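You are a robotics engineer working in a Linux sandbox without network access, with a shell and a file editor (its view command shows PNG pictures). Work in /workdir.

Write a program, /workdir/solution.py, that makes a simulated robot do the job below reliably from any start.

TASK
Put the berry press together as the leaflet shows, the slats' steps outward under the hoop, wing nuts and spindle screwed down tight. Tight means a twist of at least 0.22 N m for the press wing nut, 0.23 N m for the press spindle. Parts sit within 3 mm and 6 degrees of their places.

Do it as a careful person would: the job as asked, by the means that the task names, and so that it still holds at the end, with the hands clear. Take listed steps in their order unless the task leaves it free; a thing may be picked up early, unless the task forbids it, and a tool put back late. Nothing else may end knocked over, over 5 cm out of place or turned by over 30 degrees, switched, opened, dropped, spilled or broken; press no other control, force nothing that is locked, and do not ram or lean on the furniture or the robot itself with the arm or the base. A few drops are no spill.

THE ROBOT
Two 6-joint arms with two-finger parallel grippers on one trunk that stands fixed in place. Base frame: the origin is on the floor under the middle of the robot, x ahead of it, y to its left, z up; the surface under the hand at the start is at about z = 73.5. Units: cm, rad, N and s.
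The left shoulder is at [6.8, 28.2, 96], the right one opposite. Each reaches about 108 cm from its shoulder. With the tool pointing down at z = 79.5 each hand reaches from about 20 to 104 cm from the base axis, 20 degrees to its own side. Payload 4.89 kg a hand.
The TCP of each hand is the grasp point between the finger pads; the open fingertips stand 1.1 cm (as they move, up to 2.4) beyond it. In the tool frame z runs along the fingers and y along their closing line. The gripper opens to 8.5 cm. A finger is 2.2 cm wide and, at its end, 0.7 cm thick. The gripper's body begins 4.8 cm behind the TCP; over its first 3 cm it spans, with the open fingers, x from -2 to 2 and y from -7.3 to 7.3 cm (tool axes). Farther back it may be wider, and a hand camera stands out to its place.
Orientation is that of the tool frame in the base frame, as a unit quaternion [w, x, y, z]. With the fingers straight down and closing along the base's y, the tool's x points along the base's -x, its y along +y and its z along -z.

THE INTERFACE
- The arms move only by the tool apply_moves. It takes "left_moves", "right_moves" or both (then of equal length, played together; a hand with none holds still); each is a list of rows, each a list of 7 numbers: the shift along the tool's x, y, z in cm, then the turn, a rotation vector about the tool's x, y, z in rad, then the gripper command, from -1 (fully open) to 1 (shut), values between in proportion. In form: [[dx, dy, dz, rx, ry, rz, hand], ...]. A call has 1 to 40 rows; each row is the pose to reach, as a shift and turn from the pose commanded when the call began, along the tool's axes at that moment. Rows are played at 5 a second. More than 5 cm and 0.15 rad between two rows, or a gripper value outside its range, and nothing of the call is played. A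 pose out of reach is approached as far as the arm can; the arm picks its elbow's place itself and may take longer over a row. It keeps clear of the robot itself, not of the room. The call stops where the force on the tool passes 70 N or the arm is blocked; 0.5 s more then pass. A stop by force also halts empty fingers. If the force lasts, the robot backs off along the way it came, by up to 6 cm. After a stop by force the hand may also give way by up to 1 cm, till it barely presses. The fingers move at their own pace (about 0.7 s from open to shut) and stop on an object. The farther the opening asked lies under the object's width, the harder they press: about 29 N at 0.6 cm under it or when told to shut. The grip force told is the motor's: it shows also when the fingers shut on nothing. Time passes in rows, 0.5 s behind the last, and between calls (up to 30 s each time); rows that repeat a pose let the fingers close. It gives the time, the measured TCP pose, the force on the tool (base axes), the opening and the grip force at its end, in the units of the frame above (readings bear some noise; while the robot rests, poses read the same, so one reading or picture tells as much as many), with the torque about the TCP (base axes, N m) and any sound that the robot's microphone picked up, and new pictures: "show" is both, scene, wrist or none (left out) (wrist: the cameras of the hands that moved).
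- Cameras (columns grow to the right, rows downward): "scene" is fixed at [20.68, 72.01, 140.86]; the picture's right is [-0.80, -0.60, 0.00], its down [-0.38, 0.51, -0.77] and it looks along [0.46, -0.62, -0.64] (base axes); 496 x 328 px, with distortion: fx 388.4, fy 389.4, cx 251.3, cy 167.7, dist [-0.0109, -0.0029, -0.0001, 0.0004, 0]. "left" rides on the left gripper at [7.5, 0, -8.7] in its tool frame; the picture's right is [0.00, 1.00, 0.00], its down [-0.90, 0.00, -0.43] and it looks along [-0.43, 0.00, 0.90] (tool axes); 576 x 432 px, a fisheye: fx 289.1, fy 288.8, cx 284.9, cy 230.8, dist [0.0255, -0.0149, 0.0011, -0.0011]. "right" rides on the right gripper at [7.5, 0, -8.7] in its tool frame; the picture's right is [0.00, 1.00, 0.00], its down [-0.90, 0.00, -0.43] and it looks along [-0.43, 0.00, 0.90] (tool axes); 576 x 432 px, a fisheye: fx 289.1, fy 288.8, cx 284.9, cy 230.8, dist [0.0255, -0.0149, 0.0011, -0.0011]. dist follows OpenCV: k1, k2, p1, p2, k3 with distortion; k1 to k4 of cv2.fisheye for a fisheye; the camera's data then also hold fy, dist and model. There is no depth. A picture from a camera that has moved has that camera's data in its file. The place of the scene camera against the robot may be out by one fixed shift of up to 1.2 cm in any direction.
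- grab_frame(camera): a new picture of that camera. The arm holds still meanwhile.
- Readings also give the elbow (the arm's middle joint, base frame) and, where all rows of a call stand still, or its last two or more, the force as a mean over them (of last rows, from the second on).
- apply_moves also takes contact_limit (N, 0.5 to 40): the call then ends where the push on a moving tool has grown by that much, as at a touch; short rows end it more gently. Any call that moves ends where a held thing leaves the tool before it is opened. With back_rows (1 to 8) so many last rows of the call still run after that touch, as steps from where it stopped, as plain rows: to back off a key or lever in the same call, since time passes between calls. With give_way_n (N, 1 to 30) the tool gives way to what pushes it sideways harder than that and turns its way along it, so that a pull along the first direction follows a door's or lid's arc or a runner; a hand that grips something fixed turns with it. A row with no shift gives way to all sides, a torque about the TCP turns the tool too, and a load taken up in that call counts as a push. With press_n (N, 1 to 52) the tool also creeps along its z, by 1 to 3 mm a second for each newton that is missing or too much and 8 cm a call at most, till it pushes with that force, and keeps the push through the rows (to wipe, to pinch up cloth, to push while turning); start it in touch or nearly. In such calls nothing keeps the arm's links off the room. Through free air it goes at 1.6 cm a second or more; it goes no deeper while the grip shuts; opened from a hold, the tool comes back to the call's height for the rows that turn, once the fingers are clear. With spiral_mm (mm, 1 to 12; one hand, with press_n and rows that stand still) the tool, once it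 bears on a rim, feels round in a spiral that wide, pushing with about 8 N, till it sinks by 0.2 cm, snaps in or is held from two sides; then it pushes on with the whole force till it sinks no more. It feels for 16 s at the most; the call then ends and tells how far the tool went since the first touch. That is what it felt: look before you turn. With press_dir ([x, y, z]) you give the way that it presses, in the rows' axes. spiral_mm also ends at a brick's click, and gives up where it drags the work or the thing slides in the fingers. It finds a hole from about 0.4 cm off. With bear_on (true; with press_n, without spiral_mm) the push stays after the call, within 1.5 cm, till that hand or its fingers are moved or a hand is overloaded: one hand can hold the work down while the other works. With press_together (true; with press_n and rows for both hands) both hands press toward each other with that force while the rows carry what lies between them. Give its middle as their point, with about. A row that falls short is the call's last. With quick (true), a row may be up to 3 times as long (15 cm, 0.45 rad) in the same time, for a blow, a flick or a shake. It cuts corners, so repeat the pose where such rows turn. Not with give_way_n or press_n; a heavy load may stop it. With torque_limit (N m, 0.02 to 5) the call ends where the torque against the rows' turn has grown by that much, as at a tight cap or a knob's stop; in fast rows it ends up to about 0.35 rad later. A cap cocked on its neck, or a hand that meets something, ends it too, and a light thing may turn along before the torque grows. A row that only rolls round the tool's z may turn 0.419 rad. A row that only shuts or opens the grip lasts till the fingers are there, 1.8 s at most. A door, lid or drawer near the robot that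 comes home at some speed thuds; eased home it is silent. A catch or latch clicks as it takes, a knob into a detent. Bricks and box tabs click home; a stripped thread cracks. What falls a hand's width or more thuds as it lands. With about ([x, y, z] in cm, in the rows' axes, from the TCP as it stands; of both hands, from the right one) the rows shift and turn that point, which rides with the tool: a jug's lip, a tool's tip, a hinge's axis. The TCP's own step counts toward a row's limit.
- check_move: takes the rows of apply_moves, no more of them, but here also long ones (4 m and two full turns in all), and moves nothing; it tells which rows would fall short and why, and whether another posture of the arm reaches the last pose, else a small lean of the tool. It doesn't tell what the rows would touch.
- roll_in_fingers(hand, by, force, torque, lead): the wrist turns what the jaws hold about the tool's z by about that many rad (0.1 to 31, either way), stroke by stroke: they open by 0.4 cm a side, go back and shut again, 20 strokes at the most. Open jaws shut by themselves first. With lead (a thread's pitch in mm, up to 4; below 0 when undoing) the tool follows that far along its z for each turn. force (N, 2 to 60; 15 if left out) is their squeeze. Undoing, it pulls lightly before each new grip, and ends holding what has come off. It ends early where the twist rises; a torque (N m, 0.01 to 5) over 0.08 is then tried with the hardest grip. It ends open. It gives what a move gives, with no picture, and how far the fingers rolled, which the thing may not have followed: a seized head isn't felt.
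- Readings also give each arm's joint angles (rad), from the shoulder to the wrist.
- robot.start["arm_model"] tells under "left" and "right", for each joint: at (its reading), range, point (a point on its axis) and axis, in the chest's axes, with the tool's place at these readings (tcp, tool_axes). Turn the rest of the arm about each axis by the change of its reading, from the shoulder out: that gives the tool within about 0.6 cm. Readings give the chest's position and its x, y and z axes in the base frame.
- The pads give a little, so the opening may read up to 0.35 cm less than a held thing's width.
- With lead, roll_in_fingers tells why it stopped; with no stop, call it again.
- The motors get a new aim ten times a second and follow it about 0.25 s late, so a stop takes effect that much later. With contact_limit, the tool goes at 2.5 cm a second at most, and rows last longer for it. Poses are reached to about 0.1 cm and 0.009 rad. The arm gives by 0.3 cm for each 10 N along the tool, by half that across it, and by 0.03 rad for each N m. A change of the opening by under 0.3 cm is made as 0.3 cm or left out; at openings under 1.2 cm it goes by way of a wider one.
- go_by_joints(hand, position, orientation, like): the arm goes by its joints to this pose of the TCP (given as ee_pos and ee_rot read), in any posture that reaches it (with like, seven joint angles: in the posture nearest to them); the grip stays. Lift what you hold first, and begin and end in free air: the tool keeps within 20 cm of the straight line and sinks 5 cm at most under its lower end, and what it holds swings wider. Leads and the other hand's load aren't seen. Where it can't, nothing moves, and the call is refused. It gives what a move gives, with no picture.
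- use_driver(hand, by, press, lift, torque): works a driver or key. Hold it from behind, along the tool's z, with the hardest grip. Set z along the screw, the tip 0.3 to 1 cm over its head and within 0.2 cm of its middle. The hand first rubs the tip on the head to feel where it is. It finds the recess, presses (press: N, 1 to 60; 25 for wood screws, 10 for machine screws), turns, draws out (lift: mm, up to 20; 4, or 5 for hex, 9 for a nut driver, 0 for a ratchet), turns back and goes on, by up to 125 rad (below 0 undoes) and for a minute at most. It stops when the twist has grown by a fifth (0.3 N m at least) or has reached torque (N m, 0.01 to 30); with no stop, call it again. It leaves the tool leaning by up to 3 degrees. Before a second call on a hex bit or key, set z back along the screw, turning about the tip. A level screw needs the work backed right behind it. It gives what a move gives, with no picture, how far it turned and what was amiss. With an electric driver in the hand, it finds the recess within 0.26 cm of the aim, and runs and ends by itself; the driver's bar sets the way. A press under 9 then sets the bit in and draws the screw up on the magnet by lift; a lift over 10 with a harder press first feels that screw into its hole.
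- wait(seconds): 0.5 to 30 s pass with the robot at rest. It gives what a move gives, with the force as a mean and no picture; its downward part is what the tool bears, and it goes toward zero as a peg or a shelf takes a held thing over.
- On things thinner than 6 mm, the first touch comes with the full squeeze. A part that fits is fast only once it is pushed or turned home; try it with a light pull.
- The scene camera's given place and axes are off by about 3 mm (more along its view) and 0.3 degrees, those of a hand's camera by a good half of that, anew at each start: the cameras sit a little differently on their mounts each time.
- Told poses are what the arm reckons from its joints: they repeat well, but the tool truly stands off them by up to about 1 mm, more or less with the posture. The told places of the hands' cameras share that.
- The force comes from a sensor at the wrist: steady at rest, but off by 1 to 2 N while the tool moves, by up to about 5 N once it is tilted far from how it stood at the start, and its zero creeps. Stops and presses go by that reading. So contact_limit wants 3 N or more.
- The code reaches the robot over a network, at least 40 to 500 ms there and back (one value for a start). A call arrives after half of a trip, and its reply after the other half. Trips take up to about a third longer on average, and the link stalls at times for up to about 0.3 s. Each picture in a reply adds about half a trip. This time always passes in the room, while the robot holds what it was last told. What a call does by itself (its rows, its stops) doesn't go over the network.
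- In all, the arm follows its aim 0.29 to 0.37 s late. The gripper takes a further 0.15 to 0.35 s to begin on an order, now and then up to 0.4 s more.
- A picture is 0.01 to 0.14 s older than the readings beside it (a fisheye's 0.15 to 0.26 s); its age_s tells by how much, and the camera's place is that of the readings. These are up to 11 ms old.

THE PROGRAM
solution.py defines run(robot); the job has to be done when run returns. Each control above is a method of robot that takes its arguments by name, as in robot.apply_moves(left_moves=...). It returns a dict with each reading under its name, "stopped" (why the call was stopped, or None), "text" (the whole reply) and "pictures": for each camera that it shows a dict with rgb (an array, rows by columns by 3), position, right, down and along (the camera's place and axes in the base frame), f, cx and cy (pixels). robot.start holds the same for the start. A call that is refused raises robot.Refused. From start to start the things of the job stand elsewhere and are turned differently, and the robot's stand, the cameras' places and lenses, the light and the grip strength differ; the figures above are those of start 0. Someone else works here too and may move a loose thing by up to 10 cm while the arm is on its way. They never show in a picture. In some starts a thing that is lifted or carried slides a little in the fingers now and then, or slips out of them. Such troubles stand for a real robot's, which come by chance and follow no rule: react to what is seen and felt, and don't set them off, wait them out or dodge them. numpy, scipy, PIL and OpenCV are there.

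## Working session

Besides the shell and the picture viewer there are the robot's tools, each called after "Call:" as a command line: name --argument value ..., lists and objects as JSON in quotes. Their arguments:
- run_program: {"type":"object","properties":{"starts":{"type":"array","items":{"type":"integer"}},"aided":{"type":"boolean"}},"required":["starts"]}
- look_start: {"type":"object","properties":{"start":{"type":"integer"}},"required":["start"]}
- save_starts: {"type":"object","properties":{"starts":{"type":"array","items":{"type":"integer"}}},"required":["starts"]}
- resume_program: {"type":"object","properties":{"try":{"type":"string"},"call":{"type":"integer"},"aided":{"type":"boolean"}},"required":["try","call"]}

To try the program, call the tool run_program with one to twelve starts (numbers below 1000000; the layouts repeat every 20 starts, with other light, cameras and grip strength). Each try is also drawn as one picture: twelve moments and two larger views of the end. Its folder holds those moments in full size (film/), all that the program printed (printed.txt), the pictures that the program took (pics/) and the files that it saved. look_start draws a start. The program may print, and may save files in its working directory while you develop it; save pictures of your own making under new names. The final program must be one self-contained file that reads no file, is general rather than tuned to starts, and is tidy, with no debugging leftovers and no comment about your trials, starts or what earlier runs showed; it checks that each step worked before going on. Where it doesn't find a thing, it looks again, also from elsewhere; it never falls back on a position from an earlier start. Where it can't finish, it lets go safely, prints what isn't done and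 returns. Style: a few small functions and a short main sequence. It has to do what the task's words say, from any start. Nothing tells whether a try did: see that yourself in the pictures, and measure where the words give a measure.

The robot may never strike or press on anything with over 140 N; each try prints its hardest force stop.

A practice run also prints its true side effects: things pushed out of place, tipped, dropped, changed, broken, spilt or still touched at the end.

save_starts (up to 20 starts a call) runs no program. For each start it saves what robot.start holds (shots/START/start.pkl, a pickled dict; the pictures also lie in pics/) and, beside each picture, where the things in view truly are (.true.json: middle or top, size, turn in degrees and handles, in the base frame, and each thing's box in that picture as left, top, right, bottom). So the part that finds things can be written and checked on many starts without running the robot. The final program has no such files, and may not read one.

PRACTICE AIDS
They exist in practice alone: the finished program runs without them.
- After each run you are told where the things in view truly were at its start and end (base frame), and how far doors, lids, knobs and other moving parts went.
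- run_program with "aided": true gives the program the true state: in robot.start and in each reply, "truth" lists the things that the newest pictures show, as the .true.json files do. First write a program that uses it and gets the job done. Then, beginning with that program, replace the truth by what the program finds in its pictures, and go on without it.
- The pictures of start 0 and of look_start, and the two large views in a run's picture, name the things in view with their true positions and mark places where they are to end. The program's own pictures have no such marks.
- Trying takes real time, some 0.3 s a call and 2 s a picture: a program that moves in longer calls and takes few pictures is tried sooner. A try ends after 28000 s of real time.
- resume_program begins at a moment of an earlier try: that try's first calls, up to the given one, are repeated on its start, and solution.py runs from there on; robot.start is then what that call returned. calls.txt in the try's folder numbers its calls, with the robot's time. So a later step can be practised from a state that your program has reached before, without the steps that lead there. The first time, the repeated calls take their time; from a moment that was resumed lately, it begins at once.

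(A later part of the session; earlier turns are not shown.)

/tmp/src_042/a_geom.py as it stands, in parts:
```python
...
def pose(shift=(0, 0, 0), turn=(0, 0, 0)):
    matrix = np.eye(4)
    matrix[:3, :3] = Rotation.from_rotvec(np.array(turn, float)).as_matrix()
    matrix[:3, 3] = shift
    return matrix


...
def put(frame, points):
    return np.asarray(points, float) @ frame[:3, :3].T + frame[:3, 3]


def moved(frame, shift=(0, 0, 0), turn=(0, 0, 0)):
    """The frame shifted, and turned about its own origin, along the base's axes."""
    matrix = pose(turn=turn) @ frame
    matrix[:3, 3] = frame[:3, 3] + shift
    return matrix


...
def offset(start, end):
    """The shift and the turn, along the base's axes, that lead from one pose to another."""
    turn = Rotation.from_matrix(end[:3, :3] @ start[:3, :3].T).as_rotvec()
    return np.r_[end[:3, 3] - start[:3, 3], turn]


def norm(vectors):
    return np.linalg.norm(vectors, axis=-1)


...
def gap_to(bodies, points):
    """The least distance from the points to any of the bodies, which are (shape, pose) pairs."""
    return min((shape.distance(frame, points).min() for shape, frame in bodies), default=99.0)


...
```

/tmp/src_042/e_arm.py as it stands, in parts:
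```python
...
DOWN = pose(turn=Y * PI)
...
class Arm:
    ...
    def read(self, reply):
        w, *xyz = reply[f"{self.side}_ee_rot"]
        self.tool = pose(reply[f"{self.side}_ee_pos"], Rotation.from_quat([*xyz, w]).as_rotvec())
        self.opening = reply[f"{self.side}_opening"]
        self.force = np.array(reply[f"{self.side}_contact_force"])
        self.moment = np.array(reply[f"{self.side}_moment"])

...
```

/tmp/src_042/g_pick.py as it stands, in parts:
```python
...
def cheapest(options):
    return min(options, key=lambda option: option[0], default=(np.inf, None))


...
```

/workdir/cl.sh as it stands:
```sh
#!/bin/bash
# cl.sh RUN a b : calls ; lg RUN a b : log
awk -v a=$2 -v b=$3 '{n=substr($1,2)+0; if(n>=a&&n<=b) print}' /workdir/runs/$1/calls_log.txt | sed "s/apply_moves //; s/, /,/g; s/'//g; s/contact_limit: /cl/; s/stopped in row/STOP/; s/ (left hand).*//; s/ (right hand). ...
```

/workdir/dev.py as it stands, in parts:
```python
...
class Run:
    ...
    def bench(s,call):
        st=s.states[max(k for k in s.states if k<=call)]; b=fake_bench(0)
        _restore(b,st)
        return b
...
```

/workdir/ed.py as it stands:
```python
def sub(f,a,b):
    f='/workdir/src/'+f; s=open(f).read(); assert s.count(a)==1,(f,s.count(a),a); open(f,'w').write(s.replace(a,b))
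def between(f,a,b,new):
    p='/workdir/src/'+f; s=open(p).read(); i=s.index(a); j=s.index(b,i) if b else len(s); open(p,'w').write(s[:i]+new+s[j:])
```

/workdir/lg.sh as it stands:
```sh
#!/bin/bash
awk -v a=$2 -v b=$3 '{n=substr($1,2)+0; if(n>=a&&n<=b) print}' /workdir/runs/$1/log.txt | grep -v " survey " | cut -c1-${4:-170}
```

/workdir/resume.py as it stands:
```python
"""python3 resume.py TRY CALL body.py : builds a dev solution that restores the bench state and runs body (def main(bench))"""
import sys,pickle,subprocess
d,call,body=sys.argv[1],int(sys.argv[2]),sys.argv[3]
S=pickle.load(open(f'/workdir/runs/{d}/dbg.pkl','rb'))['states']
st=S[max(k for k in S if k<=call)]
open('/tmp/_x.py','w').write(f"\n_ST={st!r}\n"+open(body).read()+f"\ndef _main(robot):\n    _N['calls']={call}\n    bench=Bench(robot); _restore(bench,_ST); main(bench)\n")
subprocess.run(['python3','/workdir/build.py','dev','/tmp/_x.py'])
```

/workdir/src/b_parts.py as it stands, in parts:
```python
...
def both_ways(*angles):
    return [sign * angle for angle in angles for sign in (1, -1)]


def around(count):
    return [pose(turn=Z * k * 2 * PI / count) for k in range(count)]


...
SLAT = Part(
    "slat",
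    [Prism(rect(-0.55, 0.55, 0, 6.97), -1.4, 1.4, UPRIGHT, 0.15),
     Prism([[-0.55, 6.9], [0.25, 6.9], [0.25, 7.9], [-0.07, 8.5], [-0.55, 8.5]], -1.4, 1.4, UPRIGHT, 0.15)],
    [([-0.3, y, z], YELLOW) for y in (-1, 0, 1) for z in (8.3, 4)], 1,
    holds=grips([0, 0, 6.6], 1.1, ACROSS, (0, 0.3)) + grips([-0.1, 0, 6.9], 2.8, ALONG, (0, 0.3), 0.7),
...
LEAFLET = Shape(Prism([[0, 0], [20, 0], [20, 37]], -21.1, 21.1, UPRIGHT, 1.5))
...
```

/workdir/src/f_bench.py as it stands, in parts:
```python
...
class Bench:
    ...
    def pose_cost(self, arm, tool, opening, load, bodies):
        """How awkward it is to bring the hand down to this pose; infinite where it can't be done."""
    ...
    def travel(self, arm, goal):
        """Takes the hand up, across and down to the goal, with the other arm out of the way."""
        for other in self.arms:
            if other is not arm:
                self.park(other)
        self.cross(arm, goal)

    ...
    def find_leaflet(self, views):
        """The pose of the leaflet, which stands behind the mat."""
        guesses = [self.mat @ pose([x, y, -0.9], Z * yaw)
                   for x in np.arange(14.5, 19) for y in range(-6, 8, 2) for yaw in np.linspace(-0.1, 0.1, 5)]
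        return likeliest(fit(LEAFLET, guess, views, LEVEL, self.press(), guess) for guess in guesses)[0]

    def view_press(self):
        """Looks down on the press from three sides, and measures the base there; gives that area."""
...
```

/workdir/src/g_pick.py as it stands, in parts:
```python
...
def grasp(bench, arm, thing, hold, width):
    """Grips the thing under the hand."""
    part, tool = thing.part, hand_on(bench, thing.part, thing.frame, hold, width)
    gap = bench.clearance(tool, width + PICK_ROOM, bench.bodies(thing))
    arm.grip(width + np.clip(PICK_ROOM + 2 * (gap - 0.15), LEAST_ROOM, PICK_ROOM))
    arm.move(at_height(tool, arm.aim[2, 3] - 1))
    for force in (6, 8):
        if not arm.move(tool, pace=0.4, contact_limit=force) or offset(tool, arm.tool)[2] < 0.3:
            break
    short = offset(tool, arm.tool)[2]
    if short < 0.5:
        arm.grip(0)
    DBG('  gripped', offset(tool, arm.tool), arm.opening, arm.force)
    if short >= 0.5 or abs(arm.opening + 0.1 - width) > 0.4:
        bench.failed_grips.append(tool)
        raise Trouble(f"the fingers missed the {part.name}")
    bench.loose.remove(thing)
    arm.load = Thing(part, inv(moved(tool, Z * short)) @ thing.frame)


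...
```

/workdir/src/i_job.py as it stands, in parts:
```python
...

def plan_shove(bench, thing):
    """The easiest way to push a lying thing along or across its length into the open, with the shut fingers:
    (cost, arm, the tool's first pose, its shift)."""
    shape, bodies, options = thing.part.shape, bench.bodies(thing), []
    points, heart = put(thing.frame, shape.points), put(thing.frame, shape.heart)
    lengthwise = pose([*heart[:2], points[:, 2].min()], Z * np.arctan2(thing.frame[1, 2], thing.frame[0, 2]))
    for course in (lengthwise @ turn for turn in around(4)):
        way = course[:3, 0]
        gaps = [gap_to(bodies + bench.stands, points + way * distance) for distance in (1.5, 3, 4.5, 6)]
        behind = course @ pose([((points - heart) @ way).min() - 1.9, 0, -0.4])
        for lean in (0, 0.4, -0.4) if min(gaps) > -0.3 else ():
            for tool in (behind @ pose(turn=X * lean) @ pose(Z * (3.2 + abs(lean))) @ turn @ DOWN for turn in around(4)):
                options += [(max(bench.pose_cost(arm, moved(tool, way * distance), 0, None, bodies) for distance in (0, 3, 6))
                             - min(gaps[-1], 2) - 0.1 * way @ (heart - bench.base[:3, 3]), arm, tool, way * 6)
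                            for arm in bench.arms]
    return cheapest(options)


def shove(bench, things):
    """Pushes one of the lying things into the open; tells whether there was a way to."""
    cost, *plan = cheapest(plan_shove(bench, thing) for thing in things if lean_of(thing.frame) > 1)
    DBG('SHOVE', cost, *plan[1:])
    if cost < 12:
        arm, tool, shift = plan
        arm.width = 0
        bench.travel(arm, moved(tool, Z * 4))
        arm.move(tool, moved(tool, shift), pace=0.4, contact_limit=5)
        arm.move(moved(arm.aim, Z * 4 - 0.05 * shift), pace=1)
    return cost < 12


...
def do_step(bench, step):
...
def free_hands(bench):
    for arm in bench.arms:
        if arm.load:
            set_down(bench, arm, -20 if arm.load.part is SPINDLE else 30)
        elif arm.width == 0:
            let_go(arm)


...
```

```bash
cd /workdir && cat > /tmp/e.py <<'E'
exec(open('/workdir/ed.py').read())
between('i_job.py','def plan_shove','def shove(','''def plan_shove(bench, thing):
    """The easiest way to push a lying thing along or across its length, away from the leaflet or the press,
    with the shut fingers: (cost, arm, the tool's first pose, its shift)."""
    shape, bodies, options = thing.part.shape, bench.bodies(thing), []
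    points, heart = put(thing.frame, shape.points), put(thing.frame, shape.heart)
    lengthwise = pose([*heart[:2], points[:, 2].min()], Z * np.arctan2(thing.frame[1, 2], thing.frame[0, 2]))
    for course in (lengthwise @ turn for turn in around(4)):
        way = course[:3, 0]
        if min(gap_to(bodies + bench.stands, points + way * distance) for distance in (1.5, 3, 4.5, 6)) < -0.3:
            continue
        behind = course @ pose([((points - heart) @ way).min() - 2, 0, -0.4])
        tools = [behind @ pose(turn=X * lean) @ pose(Z * (3.2 + abs(lean))) @ turn @ DOWN
                 for lean in (0, *both_ways(0.2, 0.4)) for turn in around(8)]
        options += [(max(bench.pose_cost(arm, moved(tool, way * distance), 0, None, bodies) for distance in (0, 3, 6))
                     + way @ (X - 0.1 * (heart - bench.base[:3, 3])), arm, tool, way * 6)
                    for tool in tools for arm in bench.arms]
    return cheapest(options)


''')
E
python3 /tmp/e.py; time python3 /tmp/mc2.py
cat > /tmp/b.py <<'E'
def main(bench):
    press=bench.view_press()
    bench.stands.append((LEAFLET,bench.find_leaflet(press[0])))
    do_step(bench,7)
E
python3 resume.py 040_start16 211 /tmp/b.py
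```

```text
11 [ 4.2 13.3  0.6] ['shove -0.4 [-6. -0.  0.]', '(143)', 'shove 2.8 [6. 0. 0.]', '(149)', 'shove -0.4 [-6. -0.  0.]', '(143)', 'shove 2.8 [6. 0. 0.]', '(149)']
119 [9.9 4.8 0.6] ['shove 75.8 [1. 6. 0.]', '(114)']
1 [12.7  5.2  0.5] ['shove inf None', '(90)']
49 [-4.5 13.6  0.5] ['shove -1.3 [-6.  0.  0.]', '(80)', 'ok 15']
23 [10.2  7.3  0.5] ['shove 75.5 [1. 6. 0.]', '(72)']
112 [ 9.9 28.8  1.4] ['shove -2.3 [-1.  6.  0.]', '(55)', 'shove 25.2 [ 1. -6.  0.]', 'ok 54']
37 [ 4.4 14.4  0.5] ['shove -0.6 [-6.  0.  0.]', '(53)', 'ok 23']
48 [ 3.5 18.5  0.6] ['shove inf None', 'ok 51']
55 [10.6  7.9  0.5] ['shove -0.6 [1. 6. 0.]', '(45)', 'ok 19']
14 [ 7.1 14.4  0.5] ['shove -0.2 [-6. -0.  0.]', '(44)', 'shove -0.6 [-6. -0.  0.]', '(64)', 'shove -1.2 [-6. -0.  0.]', '(88)', 'ok 32']
1498 lines
real	1m55.546s
user	2m54.391s
sys	0m0.343s
```

Call:
resume_program --try "040_start16" --call 211 --aided true

```text
start 16: the program ran to its end; ended at 791 s after 83 calls; force stops 0; side effects: none; picture: runs/044_start16/film.png
truly, at the start (base frame, cm): berry press base middle [61.4, 6.5, 82.5], turned -90.0 degrees; basket slat middle [62.5, 46.0, 78.6], turned 180.0 degrees; basket slat middle [62.5, 39.2, 78.6], turned 180.0 degrees; basket slat middle [62.5, 32.4, 78.6], turned 180.0 degrees; basket slat middle [62.5, 25.6, 78.6], turned 180.0 degrees; basket slat middle [70.0, 46.0, 78.6], turned 180.0 degrees; basket slat middle [70.0, 39.2, 78.6], turned 180.0 degrees; basket slat middle [70.0, 32.4, 78.6], turned 180.0 degrees; basket slat middle [70.0, 25.6, 78.6], turned 180.0 degrees; basket hoop middle [50.1, 36.6, 75.9], turned 134.0 degrees; pressing plunger middle [70.5, -13.5, 77.5], turned 137.0 degrees; press pillar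 middle [69.5, -25.5, 79.4], turned -90.0 degrees; press pillar middle [69.5, -32.5, 79.4], turned -90.0 degrees; press beam middle [46.5, -22.5, 76.6], turned -90.0 degrees; press wing nut middle [57.9, -9.7, 75.4], turned 109.0 degrees; press wing nut middle [55.4, -25.6, 75.4], turned 28.0 degrees
truly, at the end (base frame, cm): berry press base middle [61.4, 6.5, 82.5], turned -90.0 degrees; basket slat middle [62.5, 11.1, 81.2], turned 90.0 degrees; basket slat middle [67.1, 6.5, 81.2], turned 0.0 degrees; basket slat middle [59.2, 3.2, 81.2], turned -135.0 degrees; basket slat middle [57.8, 6.5, 81.2], turned -180.0 degrees; basket slat middle [62.5, 1.9, 81.2], turned -90.0 degrees; basket slat middle [65.7, 3.2, 81.2], turned -45.0 degrees; basket slat middle [65.7, 9.8, 81.2], turned 45.0 degrees; basket slat middle [59.1, 9.8, 81.2], turned 135.0 degrees; basket hoop middle [50.1, 36.6, 75.9], turned 134.0 degrees; pressing plunger middle [70.5, -13.5, 77.5], turned 137.0 degrees; press pillar middle [69.5, -25.5, 79.4], turned -90.0 degrees; press pillar middle [69.5, -32.5, 79.4], turned -90.0 degrees; press beam middle [46.5, -22.5, 76.6], turned -90.0 degrees; press wing nut middle [57.9, -9.7, 75.4], turned 109.0 degrees; press wing nut middle [55.4, -25.6, 75.4], turned 28.0 degrees
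```

```bash
cd /workdir && d=$(ls runs | tail -1); ./lg.sh $d 0 9999 140 | grep -v "base \["
```

```text
c218 v2 PLAN slat 24.49 False right [-0.97 -0. 5.75]r[180. 40.1 180.] 2.80
c225 v5 sight slat right [62.37 21.24 74.83]r[-3.7 -85. 5.3] [-0.08 0.06 0.08]d[-174.5 -4.5 8.8] 0.67
c225 v5 PLAN slat 28.31 False right [0.97 0. 5.75]r[0. 40.1 180.] 2.80
c231 v8 sight slat right [62.4 21.24 74.83]r[166.4 87.9 -15.4] [0.02 -0. 0.01]d[-179.5 -5.4 11.] 0.66
c231 v8 PLAN slat 31.28 False right [-0.97 -0. 5.75]r[180. 40.1 180.] 2.80
c237 v11 sight slat right [62.4 21.24 74.83]r[166.8 87.9 -15.] [0. 0. -0.01]d[-0. 0. 0.] 0.67
c241 v11 gripped [0.04 0.09 -0.02]d[0. -0.1 -0.] 2.81 [-2.2 -0.7 1.9]
c243 v12 held slat [-0.06 0.01 0.04]d[-0.2 0.9 0.2] 0.66 2.81
c243 v12 set down slat 1.54 [47.47 14.5 74.24]r[45.1 0. 0.]
c245 v12 lowered [-0.05 0.04 0.17]d[0.2 0.2 0.1] [-1.4 -1.2 1.5] [0.1 -0.14 0.01]
c247 v12 PLAN slat 0.48 True left [-0. 0. 8.15]r[90. 0. 180.] 1.10
c253 v14 sight slat left [47.38 14.46 74.24]r[45.7 -0.1 -0.] [-0.09 -0.03 0.]d[0.1 -0.1 0.5] 0.77
c256 v14 gripped [-0.03 -0.04 0.03]d[-0.2 0.1 0.1] 1.08 [0.2 -0.4 -0.2]
c258 v15 held slat [-0.08 0.04 -0.07]d[-0.2 -0.2 0.2] 0.82 1.08
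c260 v16 held slat [-0. -0.01 -0.]d[0. -0. -0.] 0.72 1.08
c260 v16 miss [0. 0.14 -12.43]d[0.3 -0.1 0.1] lag [0.01 -0.08 -0.02]d[-0.3 0.1 -0.1]
c262 v17 miss [0.07 0.17 0.01]d[0.3 -0.1 0.1] lag [-0.05 -0.08 -0.01]d[-0.3 0.1 -0.1]
c264 v17 lowered [0.01 -0.06 1.09]d[-0.2 0. -0.1] [0.4 -0.7 0.4] [0.16 0.04 -0.02]
c266 v17 lowered [-0.04 0.03 1.1]d[0.2 0. -0.1] [-0.3 0. 0.3] [0.11 -0.03 -0.03]
c268 v17 lowered [-0.05 -0.06 1.07]d[-0.2 0.2 0.4] [-0.8 -0.9 0.5] [0.13 -0.06 -0.03]
c270 v17 lowered [0.07 0.02 1.11]d[0.3 0.1 -0.1] [-0.2 -1.9 -0.2] [0.24 -0.03 -0.05]
c272 v17 lowered [0.02 -0.02 1.01]d[-0.2 -0.3 -0.1] [-0.6 -0.6 -0.7] [0.13 -0.04 -0.04]
c274 v18 held slat [0.01 -0.01 0.]d[0. 0. -0.] 0.71 1.08
c274 v18 miss [0. 0.03 -12.49]d[-0.2 0.1 0.1] lag [-0.02 -0.07 0.04]d[0.2 -0.1 -0.1]
c276 v19 miss [0.01 0.07 -0.05]d[-0.2 0.1 0.2] lag [-0.03 -0.08 0.05]d[0.2 -0.1 -0.1]
c278 v19 lowered [0. -0.05 1.08]d[0.2 -0.1 -0.2] [0.3 -1. -0.3] [0.11 0.05 -0.03]
c280 v19 lowered [-0.03 -0.01 1.22]d[-0.3 -0.1 0.3] [-1.2 -1.2 0.] [0.15 -0.16 -0.03]
c282 v19 lowered [-0.05 0.02 1.12]d[0.3 0.4 -0.2] [-0.2 -0.1 -0.8] [0.04 0. -0.03]
c284 v19 lowered [-0.01 -0.04 1.22]d[-0.3 0.1 0.3] [-0.3 -0.3 -0.4] [0.02 -0.01 -0.04]
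c286 v19 lowered [0.06 0.04 1.2]d[0.2 -0. -0.2] [0. -0.4 0.1] [0.03 0.05 -0.04]
c288 v19 lowered [0.01 -0.06 1.03]d[0.2 -0.1 -0.2] [-1.4 -1.1 -1.1] [-0.03 -0.19 -0.03]
c290 v19 lowered [0.05 -0. 0.88]d[-0. -0.3 0.2] [-0.4 -1.7 -0.4] [0.07 -0.1 -0.03]
c291 v19 lowered [-0.01 0. 0.01]d[0.1 0.2 0.2] [0.8 -1.4 0.7] [0.11 -0.09 -0.03]
c294 v20 placed 7 slat [-0.03 -0. 0.07] 0.22 0.74 1.00
c294 v20 END real 341.94 cpu 84.90
```

```bash
cd /workdir && cat > /tmp/e.py <<'E'
exec(open('/workdir/ed.py').read())
sub('i_job.py','''        tools = [behind @''','''        repeats = sum(norm(offset(behind, tried)[:2]) < 3 for tried in bench.failed_grips)
        cost = 6 * repeats + way @ (X - 0.1 * (heart - bench.base[:3, 3]))
        tools = [behind @''')
sub('i_job.py','''        options += [(max(bench.pose_cost(arm, moved(tool, way * distance), 0, None, bodies) for distance in (0, 3, 6))
                     + way @ (X - 0.1 * (heart - bench.base[:3, 3])), arm, tool, way * 6)
                    for tool in tools for arm in bench.arms]''','''        options += [(cost + max(bench.pose_cost(arm, moved(tool, way * far), 0, None, bodies) for far in (0, 3, 6)),
                     arm, tool, way * 6) for tool in tools for arm in bench.arms]''')
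sub('i_job.py','''        arm.width = 0
        bench.travel(arm, moved(tool, Z * 4))''','''        bench.failed_grips.append(tool)
        arm.width = 0
        bench.travel(arm, moved(tool, Z * 4))''')
E
python3 /tmp/e.py
cat > /tmp/b.py <<'E'
def main(bench):
    press=bench.view_press()
    bench.stands.append((LEAFLET,bench.find_leaflet(press[0])))
    shove(bench,[t for t in bench.loose if t.part is SLAT])
    free_hands(bench)
E
python3 resume.py 040_start16 211 /tmp/b.py
```

```text
1501 lines
```

Call:
resume_program --try "040_start16" --call 211 --aided true

```text
start 16: the program ran to its end; ended at 599 s after 12 calls; force stops 0; side effects: none; picture: runs/045_start16/film.png
truly, at the start (base frame, cm): berry press base middle [61.4, 6.5, 82.5], turned -90.0 degrees; basket slat middle [62.5, 46.0, 78.6], turned 180.0 degrees; basket slat middle [62.5, 39.2, 78.6], turned 180.0 degrees; basket slat middle [62.5, 32.4, 78.6], turned 180.0 degrees; basket slat middle [62.5, 25.6, 78.6], turned 180.0 degrees; basket slat middle [70.0, 46.0, 78.6], turned 180.0 degrees; basket slat middle [70.0, 39.2, 78.6], turned 180.0 degrees; basket slat middle [70.0, 32.4, 78.6], turned 180.0 degrees; basket slat middle [70.0, 25.6, 78.6], turned 180.0 degrees; basket hoop middle [50.1, 36.6, 75.9], turned 134.0 degrees; pressing plunger middle [70.5, -13.5, 77.5], turned 137.0 degrees; press pillar middle [69.5, -25.5, 79.4], turned -90.0 degrees; press pillar middle [69.5, -32.5, 79.4], turned -90.0 degrees; press beam middle [46.5, -22.5, 76.6], turned -90.0 degrees; press wing nut middle [57.9, -9.7, 75.4], turned 109.0 degrees; press wing nut middle [55.4, -25.6, 75.4], turned 28.0 degrees
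truly, at the end (base frame, cm): berry press base middle [61.4, 6.5, 82.5], turned -90.0 degrees; basket slat middle [62.5, 11.1, 81.2], turned 90.0 degrees; basket slat middle [67.1, 6.5, 81.2], turned 0.0 degrees; basket slat middle [59.2, 3.2, 81.2], turned -135.0 degrees; basket slat middle [53.2, 20.3, 74.9], turned 163.0 degrees; basket slat middle [62.5, 1.9, 81.2], turned -90.0 degrees; basket slat middle [65.7, 3.2, 81.2], turned -45.0 degrees; basket slat middle [65.7, 9.8, 81.2], turned 45.0 degrees; basket slat middle [59.1, 9.8, 81.2], turned 135.0 degrees; basket hoop middle [50.1, 36.6, 75.9], turned 134.0 degrees; pressing plunger middle [70.5, -13.5, 77.5], turned 137.0 degrees; press pillar middle [69.5, -25.5, 79.4], turned -90.0 degrees; press pillar middle [69.5, -32.5, 79.4], turned -90.0 degrees; press beam middle [46.5, -22.5, 76.6], turned -90.0 degrees; press wing nut middle [57.9, -9.7, 75.4], turned 109.0 degrees; press wing nut middle [55.4, -25.6, 75.4], turned 28.0 degrees
```

```bash
cd /workdir && d=$(ls runs | tail -1); ./lg.sh $d 0 9999 140 | grep -v "base \["; ./cl.sh $d 218 240; ./lg.sh 040_start12 50 120 130 | grep -v "TEXT\|base \[\|placed\|strays\| at " | head -50
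```

```text
c218 v2 SHOVE -1.19 [64.44 21.92 77.02]r[91.5 11.5 180.] [-6. -0.16 0.]
c223 v2 END real 57.11 cpu 11.34
c219 t588.1 left n32 {} p[64.44,21.91,80.96] q-1.513 f[0.4,-0.6,0.2] m[0.06,0.06,-0.02] o0.0 g14.8 
c220 t594.4 left n28 {cl5} p[58.49,21.76,77.03] q-1.506 f[0.8,-0.5,-0.8] m[0.05,0.11,-0.05] o0.0 g14.6 
c221 t596.0 left n5 {} p[58.69,21.72,80.97] q-1.504 f[0.1,-1.4,-1.6] m[0.14,0.03,-0.05] o0.0 g14.6 
c222 t597.7 left n3 {} p[58.69,21.72,80.97] q-1.506 f[0.1,-1.5,-1.7] m[0.15,0.03,-0.05] o0.81 g0.1 
c223 t599.2 left n4 {} p[58.68,22.66,85.42] q-1.524 f[0.0,-0.9,-0.3] m[0.09,0.0,-0.03] o0.81 g0.0 
c50 v21 held slat [-0.03 0.02 -0.02]d[-0. -0. 0.] 0.65 2.81
c52 v22 held slat [0.01 0.03 0.01]d[-0. -0. 0.] 0.69 2.81
c52 v22 miss [0.03 -0.06 -12.43]d[-0. 0.1 -0.] lag [-0.03 0.03 -0.02]d[0. -0.1 -0.1]
c54 v23 miss [-0.01 -0.03 -0.02]d[-0. 0.2 0.2] lag [-0.03 0.08 0.02]d[0. -0.2 -0.1]
c56 v23 lowered [-0.03 0.03 0.85]d[0. -0.1 -0.2] [0.9 0.4 2.1] [-0.01 0.2 0.]
c57 v23 lowered [-0.03 0.03 0.84]d[0. -0.1 -0.2] [0.9 0.7 1.1] [-0.1 0.17 0.01]
c58 v23 lowered [0. 0. 0.84]d[0. -0.1 -0.2] [1.2 1.3 0.5] [-0.17 0.25 -0.01]
c60 v23 lowered [-0.02 -0.04 0.87]d[-0.2 0.1 -0.2] [1.2 0.8 0.1] [-0.2 0.16 0.]
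c61 v23 lowered [0.03 0.05 0.88]d[0. 0.1 -0.2] [0.9 0.9 0.7] [-0.15 0.14 0.]
c63 v23 lowered [0.01 -0.01 0.86]d[0.1 -0.2 -0.2] [1.2 1. 0.2] [-0.18 0.15 0.01]
c64 v23 lowered [0.06 0.03 0.86]d[0.1 -0.2 -0.2] [0.8 0.6 0.1] [-0.14 0.12 0.01]
c66 v23 lowered [0.02 -0.01 0.85]d[-0.2 0.2 0.] [0.5 0. 0.7] [-0.14 0.22 0.]
c67 v23 lowered [0.06 0.03 0.85]d[0.2 -0.4 0.1] [0.4 1.1 0.5] [-0.23 0.08 0.01]
c67 v23 TROUBLE the slat does not go all the way down
c67 v23 set down slat 0.00 [42.44 -6.53 74.23]r[134.9 0. 0.]
c69 v23 lowered [-0.04 0.05 0.97]d[0.2 0. 0.4] [1.6 1.8 0.3] [-0.3 0.2 0.02]
c70 v23 lowered [-0.03 0.04 0.97]d[0.2 -0.1 -0.1] [1.7 1.6 -0.3] [-0.25 0.23 0.01]
c91 v32 PLAN slat 0.42 True left [-0.1 0. 8.4]r[0. 0. 180.] 2.80
c96 v34 sight slat left [57.63 41.01 74.26]r[179.9 0.3 0.] [0.04 0.02 -0.]d[-0.1 -0.2 0.4] 0.67
c99 v34 gripped [0.06 0.02 -0.04]d[0. -0. -0.1] 2.81 [0.9 1.5 -0.1]
c101 v35 held slat [0.08 -0.06 -0.05]d[0.6 0.1 0.7] 0.73 2.81
c103 v36 held slat [0.03 0.04 0.01]d[-0. 0. 0.] 0.72 2.81
c103 v36 miss [0.02 -0.05 -12.4]d[0.3 -0. 0.2] lag [0.04 0.04 -0.04]d[-0.3 -0. -0.1]
c105 v37 miss [-0.06 0.12 0.06]d[0.3 -0. 0.2] lag [0.03 0.02 -0.06]d[-0.3 0. -0.3]
c107 v37 lowered [0.03 0.04 0.89]d[0.3 0. -0.2] [-0.5 1.2 3.3] [-0.13 0.09 0.]
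c108 v37 lowered [0.04 0.03 0.89]d[0.3 0. -0.2] [0.7 0.2 0.4] [-0.06 0.06 0.01]
c109 v37 lowered [-0.01 0.02 0.9]d[-0.4 0.1 0.2] [1.4 1.3 0.8] [-0.16 0.14 0.01]
c111 v37 lowered [-0.01 -0. 0.89]d[-0. 0. 0.] [0.7 0.2 0.8] [0. -0.01 -0.02]
c112 v37 lowered [-0.01 -0.01 0.89]d[-0. 0. 0.] [0.5 0.7 -0.2] [-0.05 0.03 -0.01]
c114 v37 lowered [-0. -0. 0.89]d[-0.1 -0.1 0.2] [0.8 1.1 1.6] [-0.13 0.01 -0.01]
c115 v37 lowered [0.02 0.06 0.89]d[0.4 0.3 -0.3] [0.7 0.8 0.3] [-0.12 0.07 0.]
c117 v37 lowered [0.04 -0.02 0.86]d[-0. 0. 0.2] [0.1 0.2 0.5] [-0.17 0.14 -0.02]
c118 v37 lowered [0.03 -0. 0.86]d[-0.2 -0.2 -0.3] [0.7 0.6 1.] [-0.11 0.1 0.]
c118 v37 TROUBLE the slat does not go all the way down
c118 v37 set down slat 0.01 [42.45 1.47 74.23]r[134.9 0. 0.]
c119 v37 TROUBLE the slat slipped out of the fingers
```

```bash
cd /workdir; ls; wc -l src/*; cat build.py
```

```text
build.py
cl.sh
dev.py
ed.py
h_hoop.py
h_spindle.py
h_tight.py
hp.sh
keep
keep.py
lg.sh
pics
resume.py
runs
shots
solution.py
src
start0
sum.py
truths.py
vis.py
  177 src/a_geom.py
  139 src/b_parts.py
  151 src/c_vision.py
  132 src/d_find.py
   60 src/debug.py
  117 src/e_arm.py
  207 src/f_bench.py
  126 src/g_pick.py
  188 src/h_place.py
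  193 src/i_job.py
   30 src/lib0.py
 1520 total
import sys,glob
mode=sys.argv[1]
s=''.join(open(f).read() for f in sorted(glob.glob('/workdir/src/[a-z]_*.py')))
if mode=='final':
    s=''.join(l for l in s.splitlines(True) if not l.strip().startswith('DBG(')).rstrip()+'\n'
else:
    s+=open('/workdir/src/debug.py').read()
    for f in sys.argv[2:]: s+=open(f).read()
compile(s,'solution.py','exec')
open('/workdir/solution.py','w').write(s); print(len(s.splitlines()),'lines')
```

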